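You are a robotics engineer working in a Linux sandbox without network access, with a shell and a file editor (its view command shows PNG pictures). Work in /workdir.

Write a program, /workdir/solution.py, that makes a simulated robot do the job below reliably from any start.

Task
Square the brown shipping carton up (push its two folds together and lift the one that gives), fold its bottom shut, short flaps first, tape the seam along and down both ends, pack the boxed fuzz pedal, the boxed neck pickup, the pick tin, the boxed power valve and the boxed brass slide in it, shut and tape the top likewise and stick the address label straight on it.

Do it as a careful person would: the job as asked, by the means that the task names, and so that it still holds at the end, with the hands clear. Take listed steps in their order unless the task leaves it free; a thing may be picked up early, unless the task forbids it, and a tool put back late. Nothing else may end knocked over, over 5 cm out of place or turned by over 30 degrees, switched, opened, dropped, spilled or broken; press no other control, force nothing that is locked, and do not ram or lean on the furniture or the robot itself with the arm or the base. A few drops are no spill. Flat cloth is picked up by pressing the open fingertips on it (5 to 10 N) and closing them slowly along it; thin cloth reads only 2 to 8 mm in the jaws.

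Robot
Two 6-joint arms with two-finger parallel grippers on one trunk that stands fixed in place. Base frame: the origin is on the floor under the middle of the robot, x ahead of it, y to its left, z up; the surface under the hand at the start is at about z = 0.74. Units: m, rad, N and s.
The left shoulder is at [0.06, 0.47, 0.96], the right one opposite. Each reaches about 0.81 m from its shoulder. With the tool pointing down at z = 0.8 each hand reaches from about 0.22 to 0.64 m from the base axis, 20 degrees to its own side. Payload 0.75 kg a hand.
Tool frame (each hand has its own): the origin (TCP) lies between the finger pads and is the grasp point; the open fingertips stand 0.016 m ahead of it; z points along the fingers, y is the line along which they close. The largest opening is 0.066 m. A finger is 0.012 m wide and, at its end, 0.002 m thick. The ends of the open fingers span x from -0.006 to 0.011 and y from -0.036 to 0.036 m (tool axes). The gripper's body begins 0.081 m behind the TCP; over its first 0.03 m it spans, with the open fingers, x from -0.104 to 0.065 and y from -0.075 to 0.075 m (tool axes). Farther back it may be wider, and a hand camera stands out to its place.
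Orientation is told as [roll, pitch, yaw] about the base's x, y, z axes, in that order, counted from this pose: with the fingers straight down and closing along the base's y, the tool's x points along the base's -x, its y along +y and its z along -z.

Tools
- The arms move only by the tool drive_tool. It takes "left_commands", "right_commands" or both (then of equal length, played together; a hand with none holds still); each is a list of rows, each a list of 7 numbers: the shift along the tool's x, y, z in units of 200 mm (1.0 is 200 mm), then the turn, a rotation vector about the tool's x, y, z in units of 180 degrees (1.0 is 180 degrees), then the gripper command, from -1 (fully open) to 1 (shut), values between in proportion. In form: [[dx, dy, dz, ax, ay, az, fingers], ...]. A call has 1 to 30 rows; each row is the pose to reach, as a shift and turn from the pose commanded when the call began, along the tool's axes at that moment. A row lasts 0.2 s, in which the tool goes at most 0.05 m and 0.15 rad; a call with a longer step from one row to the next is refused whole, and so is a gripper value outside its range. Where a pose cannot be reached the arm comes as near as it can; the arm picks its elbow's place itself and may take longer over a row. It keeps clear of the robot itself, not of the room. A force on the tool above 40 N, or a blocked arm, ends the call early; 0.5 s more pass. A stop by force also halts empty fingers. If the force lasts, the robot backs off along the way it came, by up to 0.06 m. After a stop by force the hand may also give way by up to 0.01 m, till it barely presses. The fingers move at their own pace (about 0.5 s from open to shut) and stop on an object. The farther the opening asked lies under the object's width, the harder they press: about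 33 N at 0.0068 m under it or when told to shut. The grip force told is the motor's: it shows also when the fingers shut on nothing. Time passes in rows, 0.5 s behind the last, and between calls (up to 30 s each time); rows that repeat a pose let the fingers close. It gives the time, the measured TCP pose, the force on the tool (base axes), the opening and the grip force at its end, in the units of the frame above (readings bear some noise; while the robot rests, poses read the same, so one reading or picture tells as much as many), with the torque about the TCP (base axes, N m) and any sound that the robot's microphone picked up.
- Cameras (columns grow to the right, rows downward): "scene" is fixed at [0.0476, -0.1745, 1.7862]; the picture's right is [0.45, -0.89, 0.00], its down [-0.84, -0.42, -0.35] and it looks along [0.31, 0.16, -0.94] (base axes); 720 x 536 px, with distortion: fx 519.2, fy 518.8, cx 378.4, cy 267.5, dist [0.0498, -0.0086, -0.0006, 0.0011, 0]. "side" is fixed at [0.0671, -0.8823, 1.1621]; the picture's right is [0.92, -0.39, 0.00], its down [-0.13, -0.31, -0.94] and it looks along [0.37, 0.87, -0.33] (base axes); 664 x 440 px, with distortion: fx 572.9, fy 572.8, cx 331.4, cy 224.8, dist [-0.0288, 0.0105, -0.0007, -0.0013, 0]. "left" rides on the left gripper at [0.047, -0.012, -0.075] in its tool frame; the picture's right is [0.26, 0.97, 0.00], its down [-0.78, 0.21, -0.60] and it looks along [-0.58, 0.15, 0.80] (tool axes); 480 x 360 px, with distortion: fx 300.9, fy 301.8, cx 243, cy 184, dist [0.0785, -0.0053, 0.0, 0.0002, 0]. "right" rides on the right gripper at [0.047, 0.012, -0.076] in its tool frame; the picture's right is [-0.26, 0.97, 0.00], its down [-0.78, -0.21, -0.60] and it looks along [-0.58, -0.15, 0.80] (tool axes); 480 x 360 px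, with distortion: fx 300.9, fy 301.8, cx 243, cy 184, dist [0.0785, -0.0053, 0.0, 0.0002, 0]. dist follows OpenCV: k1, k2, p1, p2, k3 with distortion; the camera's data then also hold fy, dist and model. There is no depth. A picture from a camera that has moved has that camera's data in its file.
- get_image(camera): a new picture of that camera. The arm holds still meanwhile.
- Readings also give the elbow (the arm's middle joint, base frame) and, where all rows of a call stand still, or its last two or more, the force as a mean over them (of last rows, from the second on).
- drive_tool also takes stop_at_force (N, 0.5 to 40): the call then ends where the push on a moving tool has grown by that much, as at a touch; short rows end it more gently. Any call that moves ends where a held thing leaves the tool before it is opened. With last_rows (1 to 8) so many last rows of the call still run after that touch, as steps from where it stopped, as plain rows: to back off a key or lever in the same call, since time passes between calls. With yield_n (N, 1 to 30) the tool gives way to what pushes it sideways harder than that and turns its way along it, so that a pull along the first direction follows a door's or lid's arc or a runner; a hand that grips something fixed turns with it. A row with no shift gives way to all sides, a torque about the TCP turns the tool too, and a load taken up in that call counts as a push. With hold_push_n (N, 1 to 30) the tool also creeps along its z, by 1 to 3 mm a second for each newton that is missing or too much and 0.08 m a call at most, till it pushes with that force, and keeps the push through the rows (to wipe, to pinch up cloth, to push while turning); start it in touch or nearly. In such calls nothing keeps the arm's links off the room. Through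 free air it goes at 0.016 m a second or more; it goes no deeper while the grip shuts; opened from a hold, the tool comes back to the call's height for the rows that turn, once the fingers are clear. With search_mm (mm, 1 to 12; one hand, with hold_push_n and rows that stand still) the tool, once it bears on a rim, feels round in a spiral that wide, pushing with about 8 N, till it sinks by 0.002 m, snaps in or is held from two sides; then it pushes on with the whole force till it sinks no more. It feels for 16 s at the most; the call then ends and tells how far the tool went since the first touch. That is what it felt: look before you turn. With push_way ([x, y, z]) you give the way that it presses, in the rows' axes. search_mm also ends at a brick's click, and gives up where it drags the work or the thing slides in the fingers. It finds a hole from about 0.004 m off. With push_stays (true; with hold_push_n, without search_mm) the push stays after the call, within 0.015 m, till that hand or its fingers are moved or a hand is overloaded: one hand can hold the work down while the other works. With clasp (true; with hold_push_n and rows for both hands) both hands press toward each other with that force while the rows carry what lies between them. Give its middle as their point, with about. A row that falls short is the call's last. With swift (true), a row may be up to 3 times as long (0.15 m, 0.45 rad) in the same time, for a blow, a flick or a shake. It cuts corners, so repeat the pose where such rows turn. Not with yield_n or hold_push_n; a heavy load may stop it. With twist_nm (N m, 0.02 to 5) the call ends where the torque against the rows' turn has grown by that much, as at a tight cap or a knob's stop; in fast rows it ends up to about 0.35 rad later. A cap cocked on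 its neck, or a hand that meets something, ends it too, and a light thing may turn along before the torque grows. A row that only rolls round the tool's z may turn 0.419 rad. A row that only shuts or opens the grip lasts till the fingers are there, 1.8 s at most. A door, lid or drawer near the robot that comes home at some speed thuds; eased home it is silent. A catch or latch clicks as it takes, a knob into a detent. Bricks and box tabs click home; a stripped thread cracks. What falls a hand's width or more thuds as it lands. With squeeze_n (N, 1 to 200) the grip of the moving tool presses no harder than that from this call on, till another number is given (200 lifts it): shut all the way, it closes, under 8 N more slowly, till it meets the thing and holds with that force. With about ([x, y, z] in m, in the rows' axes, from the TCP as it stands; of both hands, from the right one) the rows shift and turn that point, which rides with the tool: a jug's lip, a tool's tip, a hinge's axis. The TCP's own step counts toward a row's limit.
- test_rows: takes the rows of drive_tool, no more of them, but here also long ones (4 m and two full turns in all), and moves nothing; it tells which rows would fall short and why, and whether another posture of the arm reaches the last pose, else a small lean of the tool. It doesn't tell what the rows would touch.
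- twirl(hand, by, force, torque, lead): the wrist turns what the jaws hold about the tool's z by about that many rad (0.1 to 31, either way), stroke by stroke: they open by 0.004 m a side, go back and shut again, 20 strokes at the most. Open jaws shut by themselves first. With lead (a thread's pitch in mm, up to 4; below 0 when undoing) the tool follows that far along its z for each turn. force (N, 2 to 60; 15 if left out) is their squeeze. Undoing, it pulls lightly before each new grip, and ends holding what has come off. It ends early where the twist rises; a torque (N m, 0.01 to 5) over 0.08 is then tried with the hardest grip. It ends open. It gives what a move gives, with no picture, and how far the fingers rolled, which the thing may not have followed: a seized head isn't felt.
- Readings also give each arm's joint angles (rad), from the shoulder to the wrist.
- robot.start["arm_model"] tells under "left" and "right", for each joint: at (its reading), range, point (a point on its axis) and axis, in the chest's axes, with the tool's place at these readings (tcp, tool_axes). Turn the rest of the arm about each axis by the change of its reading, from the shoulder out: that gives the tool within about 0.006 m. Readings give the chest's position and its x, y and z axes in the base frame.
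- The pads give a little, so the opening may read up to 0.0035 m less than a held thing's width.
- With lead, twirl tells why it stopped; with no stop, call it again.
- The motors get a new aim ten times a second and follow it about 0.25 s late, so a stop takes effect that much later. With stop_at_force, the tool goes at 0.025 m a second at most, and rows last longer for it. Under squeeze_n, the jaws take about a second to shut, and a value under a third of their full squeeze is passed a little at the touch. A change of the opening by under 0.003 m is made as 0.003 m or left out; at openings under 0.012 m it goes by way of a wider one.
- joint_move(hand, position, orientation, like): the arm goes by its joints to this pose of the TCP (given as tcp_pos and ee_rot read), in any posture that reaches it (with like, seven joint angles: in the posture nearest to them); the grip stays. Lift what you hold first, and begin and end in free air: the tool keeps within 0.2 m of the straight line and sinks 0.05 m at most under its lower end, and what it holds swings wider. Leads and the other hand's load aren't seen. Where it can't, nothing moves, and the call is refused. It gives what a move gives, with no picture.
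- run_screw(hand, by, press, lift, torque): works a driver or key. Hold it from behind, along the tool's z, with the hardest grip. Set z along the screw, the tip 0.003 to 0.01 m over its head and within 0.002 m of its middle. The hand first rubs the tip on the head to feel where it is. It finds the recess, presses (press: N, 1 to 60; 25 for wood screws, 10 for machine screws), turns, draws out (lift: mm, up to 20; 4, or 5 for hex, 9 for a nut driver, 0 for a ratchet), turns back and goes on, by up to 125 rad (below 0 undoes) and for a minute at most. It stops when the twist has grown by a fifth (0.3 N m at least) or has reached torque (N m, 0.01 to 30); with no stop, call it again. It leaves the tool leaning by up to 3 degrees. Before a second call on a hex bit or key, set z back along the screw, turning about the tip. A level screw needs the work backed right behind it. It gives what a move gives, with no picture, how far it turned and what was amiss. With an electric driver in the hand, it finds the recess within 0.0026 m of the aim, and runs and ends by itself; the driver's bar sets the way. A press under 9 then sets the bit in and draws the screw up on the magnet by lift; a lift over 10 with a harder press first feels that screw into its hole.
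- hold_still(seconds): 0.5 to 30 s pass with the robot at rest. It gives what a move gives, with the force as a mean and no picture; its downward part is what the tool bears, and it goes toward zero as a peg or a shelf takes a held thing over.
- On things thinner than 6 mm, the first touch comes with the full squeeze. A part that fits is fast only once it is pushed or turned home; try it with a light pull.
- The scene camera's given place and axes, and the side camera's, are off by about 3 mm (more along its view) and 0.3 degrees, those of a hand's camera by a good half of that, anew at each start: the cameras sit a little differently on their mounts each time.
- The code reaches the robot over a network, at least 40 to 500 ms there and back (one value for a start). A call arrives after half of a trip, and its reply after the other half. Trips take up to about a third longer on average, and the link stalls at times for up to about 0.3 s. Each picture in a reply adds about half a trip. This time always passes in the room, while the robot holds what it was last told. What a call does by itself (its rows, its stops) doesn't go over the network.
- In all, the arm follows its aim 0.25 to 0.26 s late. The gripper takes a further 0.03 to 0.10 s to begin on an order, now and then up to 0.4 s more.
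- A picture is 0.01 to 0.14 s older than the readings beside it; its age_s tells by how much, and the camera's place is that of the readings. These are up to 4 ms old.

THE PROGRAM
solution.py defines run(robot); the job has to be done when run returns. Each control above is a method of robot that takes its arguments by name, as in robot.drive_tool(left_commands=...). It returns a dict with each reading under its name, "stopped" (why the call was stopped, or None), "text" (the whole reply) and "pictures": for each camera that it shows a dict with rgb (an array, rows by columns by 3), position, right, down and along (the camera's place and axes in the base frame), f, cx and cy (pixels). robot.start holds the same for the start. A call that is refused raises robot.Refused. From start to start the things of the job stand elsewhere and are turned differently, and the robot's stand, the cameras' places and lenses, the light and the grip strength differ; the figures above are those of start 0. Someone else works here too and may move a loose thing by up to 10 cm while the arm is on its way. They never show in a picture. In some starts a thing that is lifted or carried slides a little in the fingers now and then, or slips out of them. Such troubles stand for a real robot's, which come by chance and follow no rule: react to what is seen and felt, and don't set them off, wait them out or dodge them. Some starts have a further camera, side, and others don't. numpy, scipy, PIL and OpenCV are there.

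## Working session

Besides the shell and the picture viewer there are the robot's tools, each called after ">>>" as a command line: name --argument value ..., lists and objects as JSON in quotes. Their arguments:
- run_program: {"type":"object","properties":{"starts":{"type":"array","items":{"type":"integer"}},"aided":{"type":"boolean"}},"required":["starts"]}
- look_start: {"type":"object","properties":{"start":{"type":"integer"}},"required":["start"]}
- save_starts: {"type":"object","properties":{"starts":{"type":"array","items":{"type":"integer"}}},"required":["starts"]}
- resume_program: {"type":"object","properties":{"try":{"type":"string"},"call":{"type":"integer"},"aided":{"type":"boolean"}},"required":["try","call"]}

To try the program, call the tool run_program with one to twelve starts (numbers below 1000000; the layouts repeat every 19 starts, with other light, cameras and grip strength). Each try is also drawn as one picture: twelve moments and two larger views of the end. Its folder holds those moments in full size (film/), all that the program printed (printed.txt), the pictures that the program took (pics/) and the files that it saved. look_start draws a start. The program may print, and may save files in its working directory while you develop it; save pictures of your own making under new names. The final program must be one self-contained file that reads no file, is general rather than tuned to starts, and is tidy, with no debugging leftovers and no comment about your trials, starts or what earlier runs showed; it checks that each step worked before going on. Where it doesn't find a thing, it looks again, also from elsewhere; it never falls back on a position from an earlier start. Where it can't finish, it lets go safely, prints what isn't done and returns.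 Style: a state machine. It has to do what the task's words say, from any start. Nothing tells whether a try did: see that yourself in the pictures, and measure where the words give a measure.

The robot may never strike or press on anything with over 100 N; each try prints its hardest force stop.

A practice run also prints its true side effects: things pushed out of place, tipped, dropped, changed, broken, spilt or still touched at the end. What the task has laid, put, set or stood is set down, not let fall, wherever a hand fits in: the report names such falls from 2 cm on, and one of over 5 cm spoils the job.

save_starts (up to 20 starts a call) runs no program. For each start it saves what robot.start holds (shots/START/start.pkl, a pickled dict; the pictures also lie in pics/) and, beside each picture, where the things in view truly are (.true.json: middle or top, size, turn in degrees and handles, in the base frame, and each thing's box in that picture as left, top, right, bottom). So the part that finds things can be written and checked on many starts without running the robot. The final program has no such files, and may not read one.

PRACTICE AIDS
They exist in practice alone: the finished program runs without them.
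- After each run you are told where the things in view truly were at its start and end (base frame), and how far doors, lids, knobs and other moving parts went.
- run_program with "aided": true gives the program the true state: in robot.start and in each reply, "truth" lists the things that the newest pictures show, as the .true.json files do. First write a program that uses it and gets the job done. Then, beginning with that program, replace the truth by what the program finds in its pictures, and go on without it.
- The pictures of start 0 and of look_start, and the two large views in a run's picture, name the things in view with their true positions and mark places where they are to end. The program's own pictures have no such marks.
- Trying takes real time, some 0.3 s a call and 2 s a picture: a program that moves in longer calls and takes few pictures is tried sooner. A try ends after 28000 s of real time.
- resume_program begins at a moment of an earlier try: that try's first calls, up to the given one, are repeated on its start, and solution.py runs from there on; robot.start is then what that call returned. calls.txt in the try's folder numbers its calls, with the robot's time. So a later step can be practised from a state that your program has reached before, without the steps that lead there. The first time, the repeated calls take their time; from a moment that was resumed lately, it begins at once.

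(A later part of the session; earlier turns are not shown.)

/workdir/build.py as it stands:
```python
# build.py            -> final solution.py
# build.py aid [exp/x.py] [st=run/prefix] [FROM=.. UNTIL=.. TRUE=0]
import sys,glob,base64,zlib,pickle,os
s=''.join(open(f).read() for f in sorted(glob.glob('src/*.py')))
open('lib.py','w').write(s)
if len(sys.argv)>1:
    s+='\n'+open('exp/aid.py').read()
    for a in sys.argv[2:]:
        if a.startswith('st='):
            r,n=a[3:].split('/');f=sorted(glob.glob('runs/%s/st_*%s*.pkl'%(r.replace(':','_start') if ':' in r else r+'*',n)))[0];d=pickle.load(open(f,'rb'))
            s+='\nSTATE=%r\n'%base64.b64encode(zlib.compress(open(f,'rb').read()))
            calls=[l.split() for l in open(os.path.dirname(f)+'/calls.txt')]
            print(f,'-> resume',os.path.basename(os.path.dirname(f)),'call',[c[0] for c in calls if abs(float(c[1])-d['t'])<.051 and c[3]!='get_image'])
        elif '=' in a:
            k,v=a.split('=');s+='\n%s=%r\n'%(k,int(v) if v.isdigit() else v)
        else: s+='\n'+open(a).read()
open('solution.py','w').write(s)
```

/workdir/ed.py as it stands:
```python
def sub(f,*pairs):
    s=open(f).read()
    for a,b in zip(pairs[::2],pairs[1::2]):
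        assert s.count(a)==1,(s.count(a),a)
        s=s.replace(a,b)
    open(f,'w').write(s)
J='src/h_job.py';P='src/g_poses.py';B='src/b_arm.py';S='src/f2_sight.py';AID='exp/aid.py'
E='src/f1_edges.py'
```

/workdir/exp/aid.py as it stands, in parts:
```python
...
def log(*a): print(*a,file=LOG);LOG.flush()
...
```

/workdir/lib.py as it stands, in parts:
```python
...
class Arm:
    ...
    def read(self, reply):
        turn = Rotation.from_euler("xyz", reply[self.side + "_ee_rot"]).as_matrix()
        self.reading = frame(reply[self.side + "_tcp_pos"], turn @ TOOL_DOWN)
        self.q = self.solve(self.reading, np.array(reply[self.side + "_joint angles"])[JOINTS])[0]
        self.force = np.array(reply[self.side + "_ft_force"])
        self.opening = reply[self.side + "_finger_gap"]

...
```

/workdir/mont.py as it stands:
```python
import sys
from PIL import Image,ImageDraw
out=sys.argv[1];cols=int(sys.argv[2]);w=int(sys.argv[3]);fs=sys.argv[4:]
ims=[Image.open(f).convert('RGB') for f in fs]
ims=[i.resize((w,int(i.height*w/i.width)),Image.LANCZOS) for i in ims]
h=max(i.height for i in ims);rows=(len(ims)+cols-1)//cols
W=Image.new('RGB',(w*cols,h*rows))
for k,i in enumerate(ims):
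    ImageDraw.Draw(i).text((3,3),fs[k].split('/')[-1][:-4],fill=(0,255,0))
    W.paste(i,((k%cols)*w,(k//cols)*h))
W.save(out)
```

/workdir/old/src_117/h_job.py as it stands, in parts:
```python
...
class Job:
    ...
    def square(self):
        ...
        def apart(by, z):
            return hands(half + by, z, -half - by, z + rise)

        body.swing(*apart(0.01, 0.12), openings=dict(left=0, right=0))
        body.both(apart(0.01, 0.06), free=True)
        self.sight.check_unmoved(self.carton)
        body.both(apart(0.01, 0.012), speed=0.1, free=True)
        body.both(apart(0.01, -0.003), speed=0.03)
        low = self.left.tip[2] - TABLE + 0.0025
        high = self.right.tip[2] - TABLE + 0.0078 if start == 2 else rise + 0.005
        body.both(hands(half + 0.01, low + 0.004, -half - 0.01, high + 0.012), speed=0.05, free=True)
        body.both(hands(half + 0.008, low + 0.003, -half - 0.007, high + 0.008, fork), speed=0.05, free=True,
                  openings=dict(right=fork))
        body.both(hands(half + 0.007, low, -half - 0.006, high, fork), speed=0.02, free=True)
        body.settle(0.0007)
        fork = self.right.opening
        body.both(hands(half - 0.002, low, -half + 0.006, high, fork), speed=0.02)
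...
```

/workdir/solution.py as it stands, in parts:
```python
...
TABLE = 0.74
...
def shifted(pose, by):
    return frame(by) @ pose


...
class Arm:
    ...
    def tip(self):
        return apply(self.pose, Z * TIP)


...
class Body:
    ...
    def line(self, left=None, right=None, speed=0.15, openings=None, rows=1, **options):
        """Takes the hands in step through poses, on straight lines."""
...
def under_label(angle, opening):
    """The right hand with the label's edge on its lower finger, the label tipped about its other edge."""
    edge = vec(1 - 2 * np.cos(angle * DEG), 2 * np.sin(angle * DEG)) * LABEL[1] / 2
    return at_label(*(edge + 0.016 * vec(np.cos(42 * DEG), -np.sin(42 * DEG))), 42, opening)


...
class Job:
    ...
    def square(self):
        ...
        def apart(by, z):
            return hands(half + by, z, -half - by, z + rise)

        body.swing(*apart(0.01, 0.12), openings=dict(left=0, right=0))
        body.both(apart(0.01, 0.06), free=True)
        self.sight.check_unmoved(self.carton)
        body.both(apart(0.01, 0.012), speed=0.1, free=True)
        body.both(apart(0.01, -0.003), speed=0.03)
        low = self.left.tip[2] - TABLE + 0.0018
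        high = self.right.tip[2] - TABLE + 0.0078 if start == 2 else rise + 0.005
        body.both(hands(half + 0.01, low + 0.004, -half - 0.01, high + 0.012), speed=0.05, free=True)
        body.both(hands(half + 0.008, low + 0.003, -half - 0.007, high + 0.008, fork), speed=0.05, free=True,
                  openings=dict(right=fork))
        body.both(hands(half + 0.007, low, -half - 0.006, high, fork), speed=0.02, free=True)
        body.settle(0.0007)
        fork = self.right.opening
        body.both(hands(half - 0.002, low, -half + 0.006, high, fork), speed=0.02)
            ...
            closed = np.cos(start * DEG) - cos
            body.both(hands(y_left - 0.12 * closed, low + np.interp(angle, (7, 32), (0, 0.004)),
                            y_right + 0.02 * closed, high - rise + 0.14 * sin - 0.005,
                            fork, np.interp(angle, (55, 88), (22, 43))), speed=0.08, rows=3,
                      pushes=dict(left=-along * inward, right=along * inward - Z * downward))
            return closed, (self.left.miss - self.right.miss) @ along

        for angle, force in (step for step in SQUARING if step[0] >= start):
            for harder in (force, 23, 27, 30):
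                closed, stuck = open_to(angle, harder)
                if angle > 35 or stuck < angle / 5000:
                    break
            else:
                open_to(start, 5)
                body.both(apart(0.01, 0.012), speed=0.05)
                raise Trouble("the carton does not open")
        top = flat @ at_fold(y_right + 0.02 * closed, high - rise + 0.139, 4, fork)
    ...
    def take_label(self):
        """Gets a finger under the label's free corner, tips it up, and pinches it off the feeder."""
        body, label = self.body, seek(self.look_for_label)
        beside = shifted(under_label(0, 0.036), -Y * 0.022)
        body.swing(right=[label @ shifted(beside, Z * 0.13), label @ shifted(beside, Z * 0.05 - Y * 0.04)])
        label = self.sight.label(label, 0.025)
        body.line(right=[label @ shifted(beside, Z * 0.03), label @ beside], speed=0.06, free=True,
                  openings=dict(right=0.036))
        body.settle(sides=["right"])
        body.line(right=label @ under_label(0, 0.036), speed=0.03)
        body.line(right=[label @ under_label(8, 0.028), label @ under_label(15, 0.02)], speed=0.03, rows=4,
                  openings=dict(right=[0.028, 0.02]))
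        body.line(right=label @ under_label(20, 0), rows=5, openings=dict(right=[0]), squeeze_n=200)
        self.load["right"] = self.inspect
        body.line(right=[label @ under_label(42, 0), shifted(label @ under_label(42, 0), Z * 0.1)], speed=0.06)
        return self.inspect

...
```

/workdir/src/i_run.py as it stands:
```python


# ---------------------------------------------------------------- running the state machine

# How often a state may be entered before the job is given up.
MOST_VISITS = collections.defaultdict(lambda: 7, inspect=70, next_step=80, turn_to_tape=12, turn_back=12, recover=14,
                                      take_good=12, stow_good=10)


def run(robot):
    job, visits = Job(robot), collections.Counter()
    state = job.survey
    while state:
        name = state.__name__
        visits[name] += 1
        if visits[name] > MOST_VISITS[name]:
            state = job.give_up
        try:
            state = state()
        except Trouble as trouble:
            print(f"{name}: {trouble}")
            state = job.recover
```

```bash
cd /workdir && ls runs/119_start100/pics | grep png | tail -32 | tr '\n' ' '; echo; grep -E '\*label|take_label|held_label' runs/120_start100/log.txt | cut -c1-130; ls runs/119_start100/film
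```

```text
623_left.png 624_right.png 626_right.png 628_right.png 637_scene.png 638_left.png 639_right.png 643_scene.png 645_scene.png 646_left.png 648_scene.png 649_left.png 651_scene.png 652_left.png 654_scene.png 655_left.png 657_scene.png 658_left.png 666_scene.png 667_left.png 668_right.png 670_right.png 672_right.png 682_scene.png 683_left.png 684_right.png 689_scene.png 691_scene.png 692_left.png 716_scene.png 717_left.png 718_right.png 
== take_label 997.5
  *label [ 0.254 -0.346  0.815] -0 e[-8  4  0  0] q 0.75
616 1006.9 take_label:1864 | r[ 0.218 -0.412  0.868] e[2 2 1] F[1 0 2] g0.0658  
  *label [ 0.254 -0.347  0.813] -0 e[-8  3 -2  0] q 0.76
618 1009.7 take_label:1866 | r[ 0.215 -0.374  0.816] e[-1  2  0] F[0 0 2] g0.0360  
619 1010.6 take_label:1868 | r[ 0.217 -0.375  0.816] e[1 0 0] F[-2  2  1] g0.0360  
620 1011.5 take_label:1868 | r[ 0.216 -0.375  0.815] e[ 0  0 -1] F[ 3 -1 -3] g0.0360  
621 1013.0 take_label:1869 | r[ 0.212 -0.36   0.816] e[-4 -6  0] F[ -7 -16  10] g0.0360  
622 1014.5 take_label:1870 | r[ 0.216 -0.357  0.826] e[ 0 -1  0] F[-1  0 -4] g0.0194  
623 1016.2 take_label:1872 | r[ 0.216 -0.361  0.824] e[0 0 1] F[-3  1  1] g0.0000  
624 1019.1 take_label:1874 | r[ 0.213 -0.35   0.941] e[-3  0 -2] F[ 0  1 -3] g0.0000  
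  *held_label [ 0.373 -0.03   0.881] -26 e[-4  1  2 -3] q 0.68
  *label_on True q 0.70
00_0s.png
01_84s.png
02_228s.png
03_385s.png
04_481s.png
05_632s.png
06_759s.png
07_887s.png
08_936s.png
09_976s.png
10_1030s.png
11_1085s.png
```

```bash
cd /workdir && P=runs/119_start100/pics; python3 mont.py v/m.png 3 360 $P/628_right.png $P/637_scene.png $P/672_right.png; grep -h -A1 '\*label \[' runs/1[12]*/log.txt | grep -o 'e\[[^]]*\] q' | awk 'NR%2==0' | tr '\n' ' '; echo; for f in runs/1[12]*/log.txt; do grep -B1 -E 'take_label.*g0.01[0-9]+' $f | head -1 | cut -d'|' -f2 | cut -c1-62; done
```

```text
e[-10  -2   1   0] q e[-10  -2   1   0] q e[-10  -2   1   0] q e[-10  -2   1   0] q e[-10  -2   1   0] q e[-10  -2   1   0] q e[ 0 -2  3  0] q e[-4 -6  3  0] q e[3 3 4 1] q e[-1 -2  4  1] q e[-1 -1  0  0] q e[6 0 4 1] q e[ 3 -2  4  1] q e[ 7  0 -1  0] q e[ 0 -5  1  0] q e[-5 -4  3  0] q e[2 2 0 0] q e[-5  0  1  1] q e[ -2 -10   6  -1] q e[-10  -1   0   0] q e[-8  3 -2  0] q e[-9 -3  0  0] q e[-7 -2  2  0] q 
 r[ 0.327 -0.513  0.821] e[-1 -4 -1] F[ 2 -3 -1] g0.0360  
 r[ 0.326 -0.312  0.817] e[ 0 -8  0] F[-3 -9  6] g0.0356  
 r[ 0.212 -0.36   0.816] e[-4 -6  0] F[ -7 -16  10] g0.0360  
 r[ 0.316 -0.414  0.816] e[ 0 -5 -2] F[ 0 -5 -1] g0.0360  
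 r[ 0.368 -0.414  0.818] e[ 0 -6 -1] F[ 1 -6 -1] g0.0362  
```

View /workdir/v/m.png

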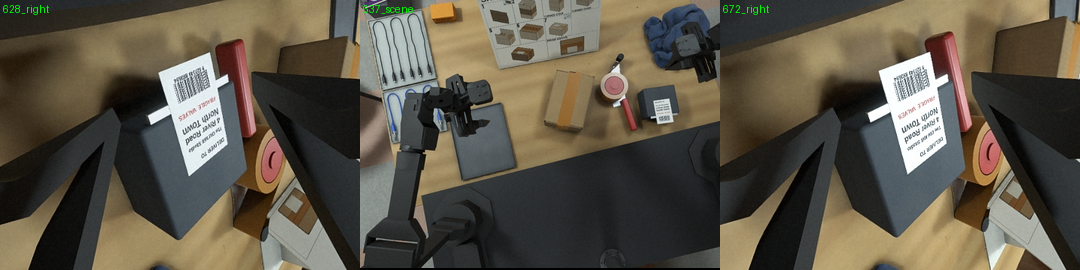

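```bash
cd /workdir && python3 - <<'E'
import glob,re
for f in sorted(glob.glob('runs/112*/log.txt')+glob.glob('runs/117*/log.txt')+glob.glob('runs/120*/log.txt')):
    for blk in open(f).read().split('\n== ')[1:]:
        if not blk.startswith('take_label'): continue
        L=blk.split('\n');lab=[l for l in L if '*label' in l];M=[l for l in L if 'take_label:' in l]
        if len(M)<5 or 'TROUBLE' in blk: continue
        g=lambda l:re.sub(r' +',' ',' '.join(re.findall(r'[eF]\[[^]]*\]',l)))
        print(f[5:8],f[14:17],re.findall(r'\[ ?([\d.]+)',lab[-1])[0],g(lab[-1]),'|',g(M[-4]),'|',g(M[-3]))
E
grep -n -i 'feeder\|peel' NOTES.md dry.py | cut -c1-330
```

```text
112 63/ 0.262 e[ 0 -2 3 0] | e[-1 -2 -1] F[-1 -5 0] | e[ 1 0 -1] F[ 0 1 -3]
112 64/ 0.358 e[-4 -6 3 0] | e[0 0 0] F[ 3 -2 -3] | e[-1 2 -1] F[-1 1 -3]
112 65/ 0.365 e[3 3 4 1] | e[ 0 -3 -1] F[ 1 -3 -1] | e[ 0 0 -1] F[-1 1 -3]
112 67/ 0.361 e[-1 -2 4 1] | e[ 1 -4 0] F[ 0 -5 0] | e[ 1 -1 1] F[ 0 1 -4]
112 68/ 0.361 e[-1 -1 0 0] | e[-1 -3 -1] F[ 0 -5 -1] | e[ 0 0 -1] F[ 0 1 -3]
112 69/ 0.268 e[6 0 4 1] | e[ 0 -3 -1] F[-2 -8 1] | e[ 0 1 -1] F[-1 2 -3]
117 70/ 0.365 e[ 3 -2 4 1] | e[-1 -4 -1] F[ 2 -3 -1] | e[ 0 -2 -1] F[ 0 1 -4]
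117 71/ 0.369 e[ 7 0 -1 0] | e[-1 -5 -1] F[ 1 -4 0] | e[-1 0 -2] F[ 0 1 -3]
117 72/ 0.262 e[ 0 -5 1 0] | e[ 0 -5 0] F[-2 -8 2] | e[ 0 0 -2] F[-1 1 -4]
117 73/ 0.257 e[-5 -4 3 0] | e[ 0 -2 0] F[ 1 -5 0] | e[ 1 0 -1] F[-1 0 -3]
117 74/ 0.364 e[2 2 0 0] | e[ 0 -8 0] F[-3 -9 6] | e[-1 0 -1] F[ 2 1 -4]
117 75/ 0.357 e[-5 0 1 1] | e[-1 -6 -1] F[-3 -8 5] | e[-2 -1 -2] F[ 0 0 -4]
117 76/ 0.26 e[ -2 -10 6 -1] | e[ 0 -2 0] F[ 2 -2 -3] | e[ 0 -1 0] F[ 0 1 -4]
117 81/ 0.252 e[-10 -1 0 0] | e[-2 -4 0] F[ -1 -10 3] | e[ 1 -1 -1] F[-1 1 -4]
120 100 0.254 e[-8 3 -2 0] | e[-4 -6 0] F[ -7 -16 10] | e[ 0 -1 0] F[-1 0 -4]
120 98/ 0.353 e[-9 -3 0 0] | e[ 0 -5 -2] F[ 0 -5 -1] | e[ 0 -2 -2] F[ 0 0 -4]
120 99/ 0.405 e[-7 -2 2 0] | e[ 0 -6 -1] F[ 1 -6 -1] | e[ 1 -1 -2] F[ 0 1 -3]
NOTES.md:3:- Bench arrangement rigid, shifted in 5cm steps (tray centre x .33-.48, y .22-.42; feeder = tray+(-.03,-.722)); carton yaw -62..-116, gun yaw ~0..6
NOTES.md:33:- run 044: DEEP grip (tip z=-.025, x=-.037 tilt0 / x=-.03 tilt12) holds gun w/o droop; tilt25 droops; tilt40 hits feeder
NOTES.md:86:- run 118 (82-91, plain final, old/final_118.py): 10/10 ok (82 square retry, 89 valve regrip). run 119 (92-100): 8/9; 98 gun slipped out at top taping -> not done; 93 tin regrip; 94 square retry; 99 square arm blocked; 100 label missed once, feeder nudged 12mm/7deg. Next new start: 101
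dry.py:30:          'feeder':lambda p:sdbox(p,A([T[0]-.03,T[1]-.722,.777]),A([.059,.06,.0375])),'card':lambda p:sdbox(ap(inv(card),p),A([.01,0,.15]),A([.01,.212,.15]))}
```

```bash
cd /workdir && cp -r src old/src_118 && python3 - <<'E'
from ed import *
sub(J, "low = self.left.tip[2] - TABLE + 0.0018", "low = self.left.tip[2] - TABLE + 0.002",
 "for harder in (force, 23, 27, 30):", "for harder in (force, force + 5):",
 "body.line(right=label @ under_label(0, 0.036), speed=0.03)", "body.line(right=label @ shifted(beside, Y * 0.019), speed=0.03)")
sub('src/i_run.py', "take_good=12, stow_good=10)", "centre=10, square=10, take_good=12, stow_good=10)")
E
awk 'length>120' src/*; export OMP_NUM_THREADS=1; python3 build.py aid && SRC=0 timeout 500 python3 dry.py 15 2>&1 | head -3; python3 build.py; cp solution.py old/final_121.py; diff old/final_118.py solution.py
```

```text
start 15 [0.33  0.272] dry ok: 767 s, 389 calls
    stand_up r-cam-gun 2@1513
    fold hands 3@1584
1446c1446
<         low = self.left.tip[2] - TABLE + 0.0018
---
>         low = self.left.tip[2] - TABLE + 0.002
1470c1470
<             for harder in (force, 23, 27, 30):
---
>             for harder in (force, force + 5):
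1869c1869
<         body.line(right=label @ under_label(0, 0.036), speed=0.03)
---
>         body.line(right=label @ shifted(beside, Y * 0.019), speed=0.03)
1923c1923
<                                       take_good=12, stow_good=10)
---
>                                       centre=10, square=10, take_good=12, stow_good=10)
```

>>> run_program --starts '[101,102,103,104,105,106,107,108,109,110]' --aided false

```text
start 101: the program ran to its end; ended at 987 s after 615 calls; force stops 0; side effects: none; picture: runs/121_start101/film.png
truly, at the start (base frame, m): boxed fuzz pedal middle [0.415, 0.407, 0.768], turned -88.0 degrees; brown shipping carton inside top [0.303, 0.139, 0.813], turned -116.0 degrees; boxed neck pickup middle [0.332, 0.412, 0.759], turned -93.0 degrees; pick tin middle [0.25, 0.422, 0.754], turned -85.0 degrees; boxed power valve middle [0.395, 0.309, 0.762], turned 1.0 degrees; boxed brass slide middle [0.265, 0.32, 0.759], turned -4.0 degrees; address label middle [0.262, -0.35, 0.815], turned -90.0 degrees; brown shipping carton back wall middle [0.282, -0.006, 0.751], turned to 178.0 degrees (shut 90.0, open 0.0); brown shipping carton back bottom flap middle [0.204, 0.031, 0.751], turned to 0.0 degrees (shut 90.0, open 0.0); brown shipping carton right wall middle [0.268, -0.034, 0.744], turned to 2.0 degrees (shut 90.0, open 0.0); brown shipping carton back top flap middle [0.359, -0.044, 0.751], turned to 0.0 degrees (shut 90.0, open 0.0); brown shipping carton right top flap middle [0.343, -0.07, 0.744], turned to -0.0 degrees (shut 90.0, open 0.0); brown shipping carton left wall middle [0.356, 0.146, 0.748], turned to 2.0 degrees (shut 90.0, open 0.0); brown shipping carton front bottom flap middle [0.265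, 0.157, 0.742], turned to 0.0 degrees (shut 90.0, open 0.0); brown shipping carton left bottom flap middle [0.282, 0.182, 0.748], turned to 0.0 degrees (shut 90.0, open 0.0); brown shipping carton front top flap middle [0.42, 0.081, 0.742], turned to 0.0 degrees (shut 90.0, open 0.0)
truly, at the end (base frame, m): brown shipping carton middle [0.416, 0.06, 0.792], turned -28.0 degrees; boxed fuzz pedal middle [0.381, 0.028, 0.771], turned -27.0 degrees; brown shipping carton inside top [0.383, -0.004, 0.748], turned -28.0 degrees; boxed neck pickup middle [0.334, -0.019, 0.762], turned -30.0 degrees; pick tin middle [0.374, 0.028, 0.805], turned -27.0 degrees; boxed power valve middle [0.332, -0.017, 0.795], turned -29.0 degrees; boxed brass slide middle [0.415, -0.054, 0.762], turned 151.0 degrees; address label middle [0.373, -0.039, 0.845], turned -118.0 degrees; label feeder middle [0.3, -0.35, 0.777], turned -90.0 degrees; red tape gun middle [0.351, -0.215, 0.769], turned -1.0 degrees; brown shipping carton back top flap middle [0.371, -0.039, 0.843], turned to 90.3 degrees (shut 90.0, open 0.0); brown shipping carton front top flap middle [0.399, 0.028, 0.843], turned to 90.2 degrees (shut 90.0, open 0.0); brown shipping carton left top flap middle [0.328, 0.027, 0.839], turned to 89.9 degrees (shut 90.0, open 0.0); brown shipping carton right top flap middle [0.443, -0.038, 0.839], turned to 89.9 degrees (shut 90.0, open 0.0); brown shipping carton back wall middle [0.355, -0.07, 0.792], turned to 92.7 degrees (shut 90.0, open 0.0); order tray middle [0.33, 0.373, 0.746], turned -90.0 degrees
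truly, parts that move: brown shipping carton back wall turns from 90 (shut) to 0 (open) degrees: 178 at the start, 45 to 178 on the way, 92.7 at the end; brown shipping carton back bottom flap turns from 90 (shut) to 0 (open) degrees: 0 at the start, 0 to 90.6 on the way, 90 at the end; brown shipping carton right wall turns from 90 (shut) to 0 (open) degrees: 2 at the start, 2 to 135 on the way, 87.3 at the end; brown shipping carton back top flap turns from 90 (shut) to 0 (open) degrees: 0 at the start, -67 to 90.3 on the way, 90.3 at the end; brown shipping carton right top flap turns from 90 (shut) to 0 (open) degrees: -0 at the start, -0 to 103.1 on the way, 89.9 at the end; brown shipping carton left wall turns from 90 (shut) to 0 (open) degrees: 2 at the start, 2 to 101.8 on the way, 87.3 at the end; brown shipping carton front bottom flap turns from 90 (shut) to 0 (open) degrees: 0 at the start, 0 to 90.3 on the way, 90 at the end; brown shipping carton left bottom flap turns from 90 (shut) to 0 (open) degrees: 0 at the start, 0 to 104.4 on the way, 89.7 at the end
The carton is packed, taped and labelled.

start 102: the program ran to its end; ended at 979 s after 661 calls; force stops 0; side effects: none; picture: runs/121_start102/film.png
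truly, at the start (base frame, m): brown shipping carton middle [0.429, 0.022, 0.742], turned -90.0 degrees; boxed fuzz pedal middle [0.515, 0.307, 0.768], turned -88.0 degrees; brown shipping carton inside top [0.384, 0.022, 0.813], turned -90.0 degrees; boxed neck pickup middle [0.432, 0.312, 0.759], turned -93.0 degrees; pick tin middle [0.35, 0.322, 0.754], turned -85.0 degrees; boxed power valve middle [0.495, 0.209, 0.762], turned 1.0 degrees; boxed brass slide middle [0.365, 0.22, 0.759], turned -4.0 degrees; address label middle [0.362, -0.45, 0.815], turned -90.0 degrees; brown shipping carton back bottom flap middle [0.344, -0.118, 0.751], turned to 0.0 degrees (shut 90.0, open 0.0); brown shipping carton back wall middle [0.43, -0.118, 0.751], turned to 178.0 degrees (shut 90.0, open 0.0); brown shipping carton front bottom flap middle [0.343, 0.022, 0.742], turned to 0.0 degrees (shut 90.0, open 0.0); brown shipping carton left bottom flap middle [0.346, 0.052, 0.748], turned to 0.0 degrees (shut 90.0, open 0.0); brown shipping carton left wall middle [0.429, 0.053, 0.748], turned to 2.0 degrees (shut 90.0, open 0.0); brown shipping carton back top flap middle [0.516, -0.117, 0.751], turned to 0.0 degrees (shut 90.0, open 0.0); order tray middle [0.43, 0.272, 0.746], turned -90.0 degrees; brown shipping carton front top flap middle [0.515, 0.023, 0.742], turned to 0.0 degrees (shut 90.0, open 0.0)
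truly, at the end (base frame, m): brown shipping carton middle [0.415, 0.065, 0.792], turned -28.0 degrees; boxed fuzz pedal middle [0.378, 0.035, 0.77], turned -25.0 degrees; brown shipping carton inside top [0.381, 0.001, 0.748], turned -28.0 degrees; boxed neck pickup middle [0.337, -0.009, 0.762], turned -29.0 degrees; pick tin middle [0.375, 0.033, 0.805], turned -30.0 degrees; boxed power valve middle [0.335, -0.009, 0.795], turned -29.0 degrees; boxed brass slide middle [0.416, -0.049, 0.762], turned 151.0 degrees; address label middle [0.372, -0.032, 0.845], turned -118.0 degrees; brown shipping carton front top flap middle [0.398, 0.033, 0.843], turned to 90.2 degrees (shut 90.0, open 0.0); brown shipping carton back top flap middle [0.37, -0.033, 0.843], turned to 90.2 degrees (shut 90.0, open 0.0); brown shipping carton left top flap middle [0.326, 0.032, 0.839], turned to 89.9 degrees (shut 90.0, open 0.0); order tray middle [0.43, 0.272, 0.746], turned -90.0 degrees; red tape gun middle [0.448, -0.305, 0.769], turned 3.0 degrees; brown shipping carton right top flap middle [0.442, -0.033, 0.839], turned to 89.9 degrees (shut 90.0, open 0.0); brown shipping carton back wall middle [0.353, -0.065, 0.792], turned to 92.7 degrees (shut 90.0, open 0.0); label feeder middle [0.4, -0.45, 0.777], turned -90.0 degrees
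truly, parts that move: brown shipping carton back bottom flap turns from 90 (shut) to 0 (open) degrees: 0 at the start, 0 to 90.5 on the way, 90 at the end; brown shipping carton back wall turns from 90 (shut) to 0 (open) degrees: 178 at the start, 45 to 178 on the way, 92.7 at the end; brown shipping carton front bottom flap turns from 90 (shut) to 0 (open) degrees: 0 at the start, 0 to 90.3 on the way, 90 at the end; brown shipping carton left bottom flap turns from 90 (shut) to 0 (open) degrees: 0 at the start, 0 to 100.9 on the way, 89.7 at the end; brown shipping carton left wall turns from 90 (shut) to 0 (open) degrees: 2 at the start, 2 to 103.3 on the way, 87.3 at the end; brown shipping carton back top flap turns from 90 (shut) to 0 (open) degrees: 0 at the start, -69 to 90.3 on the way, 90.2 at the end; brown shipping carton front top flap turns from 90 (shut) to 0 (open) degrees: 0 at the start, -72.9 to 90.6 on the way, 90.2 at the end; brown shipping carton right bottom flap turns from 90 (shut) to 0 (open) degrees: -0 at the start, -0 to 104.8 on the way, 89.7 at the end
The carton is packed, taped and labelled.

start 103: the program ran to its end; ended at 1013 s after 659 calls; force stops 0; side effects: none; picture: runs/121_start103/film.png
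truly, at the start (base frame, m): brown shipping carton middle [0.403, 0.162, 0.742], turned -70.0 degrees; boxed fuzz pedal middle [0.515, 0.457, 0.768], turned -88.0 degrees; brown shipping carton inside top [0.361, 0.147, 0.813], turned -70.0 degrees; boxed neck pickup middle [0.432, 0.462, 0.759], turned -93.0 degrees; pick tin middle [0.35, 0.472, 0.754], turned -85.0 degrees; boxed power valve middle [0.495, 0.359, 0.762], turned 1.0 degrees; boxed brass slide middle [0.365, 0.37, 0.759], turned -4.0 degrees; address label middle [0.362, -0.3, 0.815], turned -90.0 degrees; brown shipping carton back bottom flap middle [0.368, 0.001, 0.751], turned to 0.0 degrees (shut 90.0, open 0.0); order tray middle [0.43, 0.422, 0.746], turned -90.0 degrees; brown shipping carton right bottom flap middle [0.382, -0.026, 0.744], turned to -0.0 degrees (shut 90.0, open 0.0); brown shipping carton front bottom flap middle [0.322, 0.133, 0.742], turned to 0.0 degrees (shut 90.0, open 0.0); brown shipping carton left bottom flap middle [0.315, 0.163, 0.748], turned to 0.0 degrees (shut 90.0, open 0.0); brown shipping carton back wall middle [0.45, 0.03, 0.751], turned to 178.0 degrees (shut 90.0, open 0.0); brown shipping carton left wall middle [0.393, 0.19, 0.748], turned to 2.0 degrees (shut 90.0, open 0.0); red tape gun middle [0.43, -0.147, 0.769], turned 6.0 degrees
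truly, at the end (base frame, m): brown shipping carton middle [0.416, 0.109, 0.792], turned -29.0 degrees; boxed fuzz pedal middle [0.377, 0.078, 0.77], turned -27.0 degrees; brown shipping carton inside top [0.381, 0.046, 0.748], turned -29.0 degrees; boxed neck pickup middle [0.331, 0.038, 0.762], turned 150.0 degrees; pick tin middle [0.377, 0.077, 0.805], turned -30.0 degrees; boxed power valve middle [0.333, 0.037, 0.795], turned -30.0 degrees; boxed brass slide middle [0.416, -0.003, 0.762], turned 151.0 degrees; address label middle [0.373, 0.014, 0.845], turned -120.0 degrees; label feeder middle [0.4, -0.3, 0.777], turned -90.0 degrees; brown shipping carton back top flap middle [0.369, 0.011, 0.843], turned to 90.2 degrees (shut 90.0, open 0.0); brown shipping carton front top flap middle [0.399, 0.077, 0.843], turned to 90.2 degrees (shut 90.0, open 0.0); brown shipping carton left top flap middle [0.327, 0.078, 0.839], turned to 89.9 degrees (shut 90.0, open 0.0); red tape gun middle [0.435, -0.145, 0.769], turned 6.0 degrees; brown shipping carton right top flap middle [0.441, 0.011, 0.839], turned to 89.9 degrees (shut 90.0, open 0.0); brown shipping carton back wall middle [0.352, -0.02, 0.792], turned to 92.8 degrees (shut 90.0, open 0.0); order tray middle [0.43, 0.422, 0.746], turned -90.0 degrees
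truly, parts that move: brown shipping carton back bottom flap turns from 90 (shut) to 0 (open) degrees: 0 at the start, 0 to 90.3 on the way, 90 at the end; brown shipping carton right bottom flap turns from 90 (shut) to 0 (open) degrees: -0 at the start, -0 to 99 on the way, 89.7 at the end; brown shipping carton front bottom flap turns from 90 (shut) to 0 (open) degrees: 0 at the start, 0 to 90.3 on the way, 90 at the end; brown shipping carton left bottom flap turns from 90 (shut) to 0 (open) degrees: 0 at the start, 0 to 106.3 on the way, 89.7 at the end; brown shipping carton back wall turns from 90 (shut) to 0 (open) degrees: 178 at the start, 45 to 178 on the way, 92.8 at the end; brown shipping carton left wall turns from 90 (shut) to 0 (open) degrees: 2 at the start, 2 to 102.5 on the way, 87.2 at the end; brown shipping carton left top flap turns from 90 (shut) to 0 (open) degrees: 0 at the start, 0 to 102.3 on the way, 89.9 at the end; brown shipping carton front top flap turns from 90 (shut) to 0 (open) degrees: 0 at the start, -74.9 to 90.3 on the way, 90.2 at the end
The carton is packed, taped and labelled.

start 104: the program ran to its end; ended at 1049 s after 616 calls; force stops 0; side effects: none; picture: runs/121_start104/film.png
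truly, at the start (base frame, m): brown shipping carton middle [0.328, -0.01, 0.742], turned -79.0 degrees; boxed fuzz pedal middle [0.415, 0.307, 0.768], turned -88.0 degrees; brown shipping carton inside top [0.284, -0.019, 0.813], turned -79.0 degrees; boxed neck pickup middle [0.332, 0.312, 0.759], turned -93.0 degrees; pick tin middle [0.25, 0.322, 0.754], turned -85.0 degrees; boxed power valve middle [0.395, 0.209, 0.762], turned 1.0 degrees; boxed brass slide middle [0.265, 0.22, 0.759], turned -4.0 degrees; address label middle [0.262, -0.45, 0.815], turned -90.0 degrees; brown shipping carton back wall middle [0.355, -0.147, 0.751], turned to 178.0 degrees (shut 90.0, open 0.0); brown shipping carton back bottom flap middle [0.271, -0.164, 0.751], turned to 0.0 degrees (shut 90.0, open 0.0); brown shipping carton back top flap middle [0.44, -0.13, 0.751], turned to 0.0 degrees (shut 90.0, open 0.0); brown shipping carton left wall middle [0.322, 0.019, 0.748], turned to 2.0 degrees (shut 90.0, open 0.0); brown shipping carton front bottom flap middle [0.243, -0.027, 0.742], turned to 0.0 degrees (shut 90.0, open 0.0); order tray middle [0.33, 0.272, 0.746], turned -90.0 degrees; brown shipping carton left bottom flap middle [0.241, 0.003, 0.748], turned to 0.0 degrees (shut 90.0, open 0.0); brown shipping carton front top flap middle [0.413, 0.007, 0.742], turned to 0.0 degrees (shut 90.0, open 0.0)
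truly, at the end (base frame, m): brown shipping carton middle [0.414, 0.055, 0.792], turned -28.0 degrees; boxed fuzz pedal middle [0.375, 0.024, 0.77], turned -25.0 degrees; brown shipping carton inside top [0.381, -0.008, 0.748], turned -28.0 degrees; boxed neck pickup middle [0.333, -0.02, 0.762], turned -29.0 degrees; pick tin middle [0.373, 0.025, 0.805], turned -28.0 degrees; boxed power valve middle [0.336, -0.018, 0.795], turned -28.0 degrees; boxed brass slide middle [0.415, -0.061, 0.762], turned 152.0 degrees; address label middle [0.374, -0.044, 0.845], turned -117.0 degrees; red tape gun middle [0.359, -0.311, 0.769], turned -1.0 degrees; brown shipping carton back top flap middle [0.37, -0.043, 0.843], turned to 90.2 degrees (shut 90.0, open 0.0); brown shipping carton front top flap middle [0.397, 0.024, 0.843], turned to 90.2 degrees (shut 90.0, open 0.0); brown shipping carton left top flap middle [0.325, 0.022, 0.839], turned to 89.9 degrees (shut 90.0, open 0.0); order tray middle [0.33, 0.272, 0.746], turned -90.0 degrees; brown shipping carton right top flap middle [0.441, -0.042, 0.839], turned to 89.9 degrees (shut 90.0, open 0.0); brown shipping carton back wall middle [0.353, -0.075, 0.792], turned to 92.7 degrees (shut 90.0, open 0.0); label feeder middle [0.3, -0.45, 0.777], turned -90.0 degrees
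truly, parts that move: brown shipping carton back wall turns from 90 (shut) to 0 (open) degrees: 178 at the start, 45 to 178 on the way, 92.7 at the end; brown shipping carton back bottom flap turns from 90 (shut) to 0 (open) degrees: 0 at the start, 0 to 90.3 on the way, 90 at the end; brown shipping carton back top flap turns from 90 (shut) to 0 (open) degrees: 0 at the start, -67.7 to 90.3 on the way, 90.2 at the end; brown shipping carton left wall turns from 90 (shut) to 0 (open) degrees: 2 at the start, 2 to 135 on the way, 87.3 at the end; brown shipping carton front bottom flap turns from 90 (shut) to 0 (open) degrees: 0 at the start, 0 to 90.3 on the way, 90 at the end; brown shipping carton left bottom flap turns from 90 (shut) to 0 (open) degrees: 0 at the start, 0 to 102.3 on the way, 89.7 at the end; brown shipping carton front top flap turns from 90 (shut) to 0 (open) degrees: 0 at the start, -72.5 to 90.6 on the way, 90.2 at the end; brown shipping carton right bottom flap turns from 90 (shut) to 0 (open) degrees: -0 at the start, -0 to 103.8 on the way, 89.7 at the end
The carton is packed, taped and labelled.

start 105: the program ran to its end; ended at 1118 s after 659 calls; force stops 1, the hardest at 40 N; side effects: none; picture: runs/121_start105/film.png
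truly, at the start (base frame, m): brown shipping carton middle [0.418, 0.097, 0.742], turned -91.0 degrees; boxed fuzz pedal middle [0.515, 0.407, 0.768], turned -88.0 degrees; brown shipping carton inside top [0.374, 0.097, 0.813], turned -91.0 degrees; boxed neck pickup middle [0.432, 0.412, 0.759], turned -93.0 degrees; pick tin middle [0.35, 0.422, 0.754], turned -85.0 degrees; boxed power valve middle [0.495, 0.309, 0.762], turned 1.0 degrees; boxed brass slide middle [0.365, 0.32, 0.759], turned -4.0 degrees; address label middle [0.362, -0.35, 0.815], turned -90.0 degrees; order tray middle [0.43, 0.372, 0.746], turned -90.0 degrees; label feeder middle [0.4, -0.35, 0.777], turned -90.0 degrees; blue tour t-shirt middle [0.641, -0.487, 0.786], its own corners (two of the hem, then the upper outer ends) [[0.684, -0.388, 0.742], [0.665, -0.42, 0.741], [0.601, -0.39, 0.771], [0.615, -0.391, 0.744]], the middle of its top edge [0.62, -0.545, 0.819], 12% lying open; brown shipping carton left bottom flap middle [0.336, 0.128, 0.748], turned to 0.0 degrees (shut 90.0, open 0.0); brown shipping carton left wall middle [0.419, 0.127, 0.748], turned to 2.0 degrees (shut 90.0, open 0.0); patch plug middle [0.548, 0.516, 0.75], turned -90.0 degrees; brown shipping carton left top flap middle [0.501, 0.126, 0.748], turned to 0.0 degrees (shut 90.0, open 0.0); patch plug middle [0.548, 0.556, 0.75], turned -90.0 degrees
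truly, at the end (base frame, m): brown shipping carton middle [0.424, 0.059, 0.792], turned -29.0 degrees; boxed fuzz pedal middle [0.384, 0.03, 0.771], turned -26.0 degrees; brown shipping carton inside top [0.39, -0.004, 0.748], turned -29.0 degrees; boxed neck pickup middle [0.341, -0.012, 0.762], turned -28.0 degrees; pick tin middle [0.381, 0.029, 0.805], turned -29.0 degrees; boxed power valve middle [0.342, -0.014, 0.795], turned -28.0 degrees; boxed brass slide middle [0.423, -0.053, 0.762], turned 152.0 degrees; address label middle [0.378, -0.036, 0.846], turned -117.0 degrees; label feeder middle [0.4, -0.35, 0.777], turned -90.0 degrees; brown shipping carton back top flap middle [0.376, -0.037, 0.843], turned to 90.3 degrees (shut 90.0, open 0.0); brown shipping carton front top flap middle [0.407, 0.028, 0.843], turned to 90.2 degrees (shut 90.0, open 0.0); brown shipping carton left top flap middle [0.334, 0.028, 0.839], turned to 89.9 degrees (shut 90.0, open 0.0); red tape gun middle [0.44, -0.205, 0.769], turned 1.0 degrees; brown shipping carton right top flap middle [0.449, -0.037, 0.839], turned to 89.9 degrees (shut 90.0, open 0.0); brown shipping carton back wall middle [0.359, -0.069, 0.792], turned to 91.9 degrees (shut 90.0, open 0.0); order tray middle [0.43, 0.372, 0.746], turned -90.0 degrees
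truly, parts that move: brown shipping carton left bottom flap turns from 90 (shut) to 0 (open) degrees: 0 at the start, -0.1 to 105.8 on the way, 89.7 at the end; brown shipping carton left wall turns from 90 (shut) to 0 (open) degrees: 2 at the start, 2 to 100.6 on the way, 88.1 at the end; brown shipping carton left top flap turns from 90 (shut) to 0 (open) degrees: 0 at the start, -0.1 to 102.5 on the way, 89.9 at the end; brown shipping carton front bottom flap turns from 90 (shut) to 0 (open) degrees: 0 at the start, 0 to 90.3 on the way, 90 at the end; brown shipping carton right bottom flap turns from 90 (shut) to 0 (open) degrees: -0 at the start, -0 to 108.3 on the way, 89.7 at the end; brown shipping carton front top flap turns from 90 (shut) to 0 (open) degrees: 0 at the start, -73.1 to 90.8 on the way, 90.2 at the end; brown shipping carton right wall turns from 90 (shut) to 0 (open) degrees: 2 at the start, 2 to 135 on the way, 88.1 at the end; brown shipping carton right top flap turns from 90 (shut) to 0 (open) degrees: -0 at the start, -0 to 103.4 on the way, 89.9 at the end
square: stopped in row 3 (left hand): the force on the tool passed its limit at 40 N (the readings are from after the stop); the commanded pose is now the measured one
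The carton is packed, taped and labelled.

start 106: the program ran to its end; ended at 1149 s after 674 calls; force stops 0; side effects: none; picture: runs/121_start106/film.png
truly, at the start (base frame, m): brown shipping carton middle [0.384, 0.023, 0.742], turned -85.0 degrees; boxed fuzz pedal middle [0.515, 0.307, 0.768], turned -88.0 degrees; brown shipping carton inside top [0.339, 0.019, 0.813], turned -85.0 degrees; boxed neck pickup middle [0.432, 0.312, 0.759], turned -93.0 degrees; pick tin middle [0.35, 0.322, 0.754], turned -85.0 degrees; boxed power valve middle [0.495, 0.209, 0.762], turned 1.0 degrees; boxed brass slide middle [0.365, 0.22, 0.759], turned -4.0 degrees; address label middle [0.362, -0.45, 0.815], turned -90.0 degrees; patch plug middle [0.548, 0.416, 0.75], turned -90.0 degrees; patch plug middle [0.548, 0.456, 0.75], turned -90.0 degrees; brown shipping carton back bottom flap middle [0.309, -0.124, 0.751], turned to 0.0 degrees (shut 90.0, open 0.0); order tray middle [0.43, 0.272, 0.746], turned -90.0 degrees; brown shipping carton front bottom flap middle [0.298, 0.016, 0.742], turned to 0.0 degrees (shut 90.0, open 0.0); brown shipping carton left bottom flap middle [0.299, 0.046, 0.748], turned to 0.0 degrees (shut 90.0, open 0.0); patch plug middle [0.548, 0.488, 0.75], turned -90.0 degrees; brown shipping carton right bottom flap middle [0.316, -0.153, 0.744], turned to -0.0 degrees (shut 90.0, open 0.0)
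truly, at the end (base frame, m): brown shipping carton middle [0.414, 0.062, 0.792], turned -28.0 degrees; boxed fuzz pedal middle [0.377, 0.034, 0.77], turned -28.0 degrees; brown shipping carton inside top [0.38, -0.001, 0.748], turned -28.0 degrees; boxed neck pickup middle [0.332, -0.01, 0.762], turned -29.0 degrees; pick tin middle [0.37, 0.034, 0.805], turned -28.0 degrees; boxed power valve middle [0.334, -0.008, 0.795], turned -28.0 degrees; boxed brass slide middle [0.412, -0.051, 0.762], turned 152.0 degrees; address label middle [0.369, -0.035, 0.845], turned -118.0 degrees; brown shipping carton back top flap middle [0.369, -0.036, 0.843], turned to 90.2 degrees (shut 90.0, open 0.0); brown shipping carton front top flap middle [0.397, 0.031, 0.843], turned to 90.2 degrees (shut 90.0, open 0.0); brown shipping carton left top flap middle [0.326, 0.03, 0.839], turned to 89.9 degrees (shut 90.0, open 0.0); brown shipping carton right top flap middle [0.441, -0.035, 0.839], turned to 89.9 degrees (shut 90.0, open 0.0); brown shipping carton back wall middle [0.352, -0.067, 0.792], turned to 92.7 degrees (shut 90.0, open 0.0); order tray middle [0.43, 0.272, 0.746], turned -90.0 degrees; red tape gun middle [0.461, -0.294, 0.769], turned -1.0 degrees; label feeder middle [0.4, -0.45, 0.777], turned -90.0 degrees
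truly, parts that move: brown shipping carton back bottom flap turns from 90 (shut) to 0 (open) degrees: 0 at the start, 0 to 90.3 on the way, 90 at the end; brown shipping carton front bottom flap turns from 90 (shut) to 0 (open) degrees: 0 at the start, 0 to 90.3 on the way, 90 at the end; brown shipping carton left bottom flap turns from 90 (shut) to 0 (open) degrees: 0 at the start, 0 to 100.9 on the way, 89.7 at the end; brown shipping carton right bottom flap turns from 90 (shut) to 0 (open) degrees: -0 at the start, -0 to 102.1 on the way, 89.7 at the end; brown shipping carton back wall turns from 90 (shut) to 0 (open) degrees: 178 at the start, 45 to 178 on the way, 92.7 at the end; brown shipping carton right wall turns from 90 (shut) to 0 (open) degrees: 2 at the start, 2 to 135 on the way, 87.3 at the end; brown shipping carton back top flap turns from 90 (shut) to 0 (open) degrees: 0 at the start, -68.9 to 90.3 on the way, 90.2 at the end; brown shipping carton right top flap turns from 90 (shut) to 0 (open) degrees: -0 at the start, -0 to 98.7 on the way, 89.9 at the end
take_good: the fingers do not get round the slide
stow_good: stopped in row 4 (left hand): the held thing left the tool; the commanded pose is now the measured one
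The carton is packed, taped and labelled.

start 107: the program ran to its end; ended at 1056 s after 650 calls; force stops 0; side effects: none; picture: runs/121_start107/film.png
truly, at the start (base frame, m): brown shipping carton middle [0.311, 0.008, 0.742], turned -75.0 degrees; boxed fuzz pedal middle [0.415, 0.307, 0.768], turned -88.0 degrees; brown shipping carton inside top [0.268, -0.003, 0.813], turned -75.0 degrees; boxed neck pickup middle [0.332, 0.312, 0.759], turned -93.0 degrees; pick tin middle [0.25, 0.322, 0.754], turned -85.0 degrees; boxed power valve middle [0.395, 0.209, 0.762], turned 1.0 degrees; boxed brass slide middle [0.265, 0.22, 0.759], turned -4.0 degrees; address label middle [0.262, -0.45, 0.815], turned -90.0 degrees; brown shipping carton back wall middle [0.348, -0.127, 0.751], turned to 178.0 degrees (shut 90.0, open 0.0); brown shipping carton back top flap middle [0.431, -0.105, 0.751], turned to 0.0 degrees (shut 90.0, open 0.0); brown shipping carton back bottom flap middle [0.264, -0.149, 0.751], turned to 0.0 degrees (shut 90.0, open 0.0); brown shipping carton right top flap middle [0.435, -0.135, 0.744], turned to -0.0 degrees (shut 90.0, open 0.0); brown shipping carton left wall middle [0.304, 0.037, 0.748], turned to 2.0 degrees (shut 90.0, open 0.0); brown shipping carton front top flap middle [0.395, 0.03, 0.742], turned to 0.0 degrees (shut 90.0, open 0.0); brown shipping carton front bottom flap middle [0.228, -0.014, 0.742], turned to 0.0 degrees (shut 90.0, open 0.0); brown shipping carton left top flap middle [0.383, 0.059, 0.748], turned to 0.0 degrees (shut 90.0, open 0.0)
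truly, at the end (base frame, m): brown shipping carton middle [0.414, 0.06, 0.792], turned -29.0 degrees; boxed fuzz pedal middle [0.374, 0.026, 0.77], turned -25.0 degrees; brown shipping carton inside top [0.38, -0.003, 0.748], turned -29.0 degrees; boxed neck pickup middle [0.328, -0.014, 0.762], turned -30.0 degrees; pick tin middle [0.375, 0.028, 0.805], turned -27.0 degrees; boxed power valve middle [0.333, -0.013, 0.795], turned -30.0 degrees; boxed brass slide middle [0.413, -0.056, 0.762], turned 152.0 degrees; address label middle [0.369, -0.038, 0.845], turned -116.0 degrees; red tape gun middle [0.341, -0.302, 0.769], turned 4.0 degrees; brown shipping carton back top flap middle [0.367, -0.038, 0.843], turned to 90.3 degrees (shut 90.0, open 0.0); brown shipping carton front top flap middle [0.397, 0.029, 0.843], turned to 90.2 degrees (shut 90.0, open 0.0); brown shipping carton left top flap middle [0.325, 0.029, 0.839], turned to 89.9 degrees (shut 90.0, open 0.0); order tray middle [0.33, 0.272, 0.746], turned -90.0 degrees; brown shipping carton right top flap middle [0.439, -0.038, 0.839], turned to 90.0 degrees (shut 90.0, open 0.0); brown shipping carton back wall middle [0.35, -0.069, 0.792], turned to 92.7 degrees (shut 90.0, open 0.0); label feeder middle [0.3, -0.449, 0.777], turned -91.0 degrees
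truly, parts that move: brown shipping carton back wall turns from 90 (shut) to 0 (open) degrees: 178 at the start, 45 to 178 on the way, 92.7 at the end; brown shipping carton back top flap turns from 90 (shut) to 0 (open) degrees: 0 at the start, -73.5 to 90.3 on the way, 90.3 at the end; brown shipping carton back bottom flap turns from 90 (shut) to 0 (open) degrees: 0 at the start, 0 to 90.9 on the way, 90 at the end; brown shipping carton right top flap turns from 90 (shut) to 0 (open) degrees: -0 at the start, -0 to 106.8 on the way, 90 at the end; brown shipping carton left wall turns from 90 (shut) to 0 (open) degrees: 2 at the start, 2 to 135 on the way, 87.3 at the end; brown shipping carton front top flap turns from 90 (shut) to 0 (open) degrees: 0 at the start, -76.9 to 90.6 on the way, 90.2 at the end; brown shipping carton front bottom flap turns from 90 (shut) to 0 (open) degrees: 0 at the start, 0 to 90.3 on the way, 90 at the end; brown shipping carton left top flap turns from 90 (shut) to 0 (open) degrees: 0 at the start, 0 to 103.6 on the way, 89.9 at the end
take_good: the tin is not in the grip
The carton is packed, taped and labelled.

start 108: the program ran to its end; ended at 1017 s after 646 calls; force stops 0; side effects: none; picture: runs/121_start108/film.png
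truly, at the start (base frame, m): brown shipping carton middle [0.441, -0.011, 0.742], turned -88.0 degrees; boxed fuzz pedal middle [0.515, 0.257, 0.768], turned -88.0 degrees; brown shipping carton inside top [0.396, -0.012, 0.813], turned -88.0 degrees; boxed neck pickup middle [0.432, 0.262, 0.759], turned -93.0 degrees; pick tin middle [0.35, 0.272, 0.754], turned -85.0 degrees; boxed power valve middle [0.495, 0.159, 0.762], turned 1.0 degrees; boxed brass slide middle [0.365, 0.17, 0.759], turned -4.0 degrees; address label middle [0.362, -0.5, 0.815], turned -90.0 degrees; order tray middle [0.43, 0.222, 0.746], turned -90.0 degrees; brown shipping carton back bottom flap middle [0.358, -0.153, 0.751], turned to 0.0 degrees (shut 90.0, open 0.0); brown shipping carton front bottom flap middle [0.354, -0.013, 0.742], turned to 0.0 degrees (shut 90.0, open 0.0); brown shipping carton left bottom flap middle [0.357, 0.017, 0.748], turned to 0.0 degrees (shut 90.0, open 0.0); brown shipping carton left wall middle [0.44, 0.019, 0.748], turned to 2.0 degrees (shut 90.0, open 0.0); brown shipping carton back wall middle [0.445, -0.151, 0.751], turned to 178.0 degrees (shut 90.0, open 0.0); brown shipping carton left top flap middle [0.522, 0.022, 0.748], turned to 0.0 degrees (shut 90.0, open 0.0); patch plug middle [0.548, 0.366, 0.75], turned -90.0 degrees
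truly, at the end (base frame, m): brown shipping carton middle [0.413, 0.029, 0.792], turned -28.0 degrees; boxed fuzz pedal middle [0.376, -0.001, 0.77], turned -27.0 degrees; brown shipping carton inside top [0.38, -0.034, 0.748], turned -28.0 degrees; boxed neck pickup middle [0.331, -0.041, 0.762], turned -29.0 degrees; pick tin middle [0.369, -0.002, 0.805], turned -28.0 degrees; boxed power valve middle [0.33, -0.046, 0.795], turned 152.0 degrees; boxed brass slide middle [0.411, -0.084, 0.762], turned 153.0 degrees; address label middle [0.366, -0.064, 0.846], turned -117.0 degrees; brown shipping carton back top flap middle [0.368, -0.069, 0.843], turned to 90.3 degrees (shut 90.0, open 0.0); brown shipping carton front top flap middle [0.397, -0.002, 0.843], turned to 90.2 degrees (shut 90.0, open 0.0); brown shipping carton left top flap middle [0.325, -0.003, 0.839], turned to 89.9 degrees (shut 90.0, open 0.0); red tape gun middle [0.434, -0.341, 0.769], turned -4.0 degrees; brown shipping carton right top flap middle [0.44, -0.068, 0.839], turned to 89.9 degrees (shut 90.0, open 0.0); brown shipping carton back wall middle [0.351, -0.1, 0.792], turned to 92.6 degrees (shut 90.0, open 0.0); order tray middle [0.427, 0.222, 0.746], turned -90.0 degrees; brown shipping carton left wall middle [0.292, 0.013, 0.792], turned to 87.4 degrees (shut 90.0, open 0.0)
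truly, parts that move: brown shipping carton back bottom flap turns from 90 (shut) to 0 (open) degrees: 0 at the start, 0 to 90.3 on the way, 90 at the end; brown shipping carton front bottom flap turns from 90 (shut) to 0 (open) degrees: 0 at the start, 0 to 90.3 on the way, 90 at the end; brown shipping carton left bottom flap turns from 90 (shut) to 0 (open) degrees: 0 at the start, 0 to 106.1 on the way, 89.7 at the end; brown shipping carton left wall turns from 90 (shut) to 0 (open) degrees: 2 at the start, 2 to 103.5 on the way, 87.4 at the end; brown shipping carton back wall turns from 90 (shut) to 0 (open) degrees: 178 at the start, 45 to 178 on the way, 92.6 at the end; brown shipping carton left top flap turns from 90 (shut) to 0 (open) degrees: 0 at the start, 0 to 104 on the way, 89.9 at the end; brown shipping carton right bottom flap turns from 90 (shut) to 0 (open) degrees: -0 at the start, -0 to 103.2 on the way, 89.7 at the end; brown shipping carton right wall turns from 90 (shut) to 0 (open) degrees: 2 at the start, 2 to 135 on the way, 87.4 at the end
The carton is packed, taped and labelled.

start 109: the program ran to its end; ended at 1152 s after 635 calls; force stops 0; side effects: none; picture: runs/121_start109/film.png
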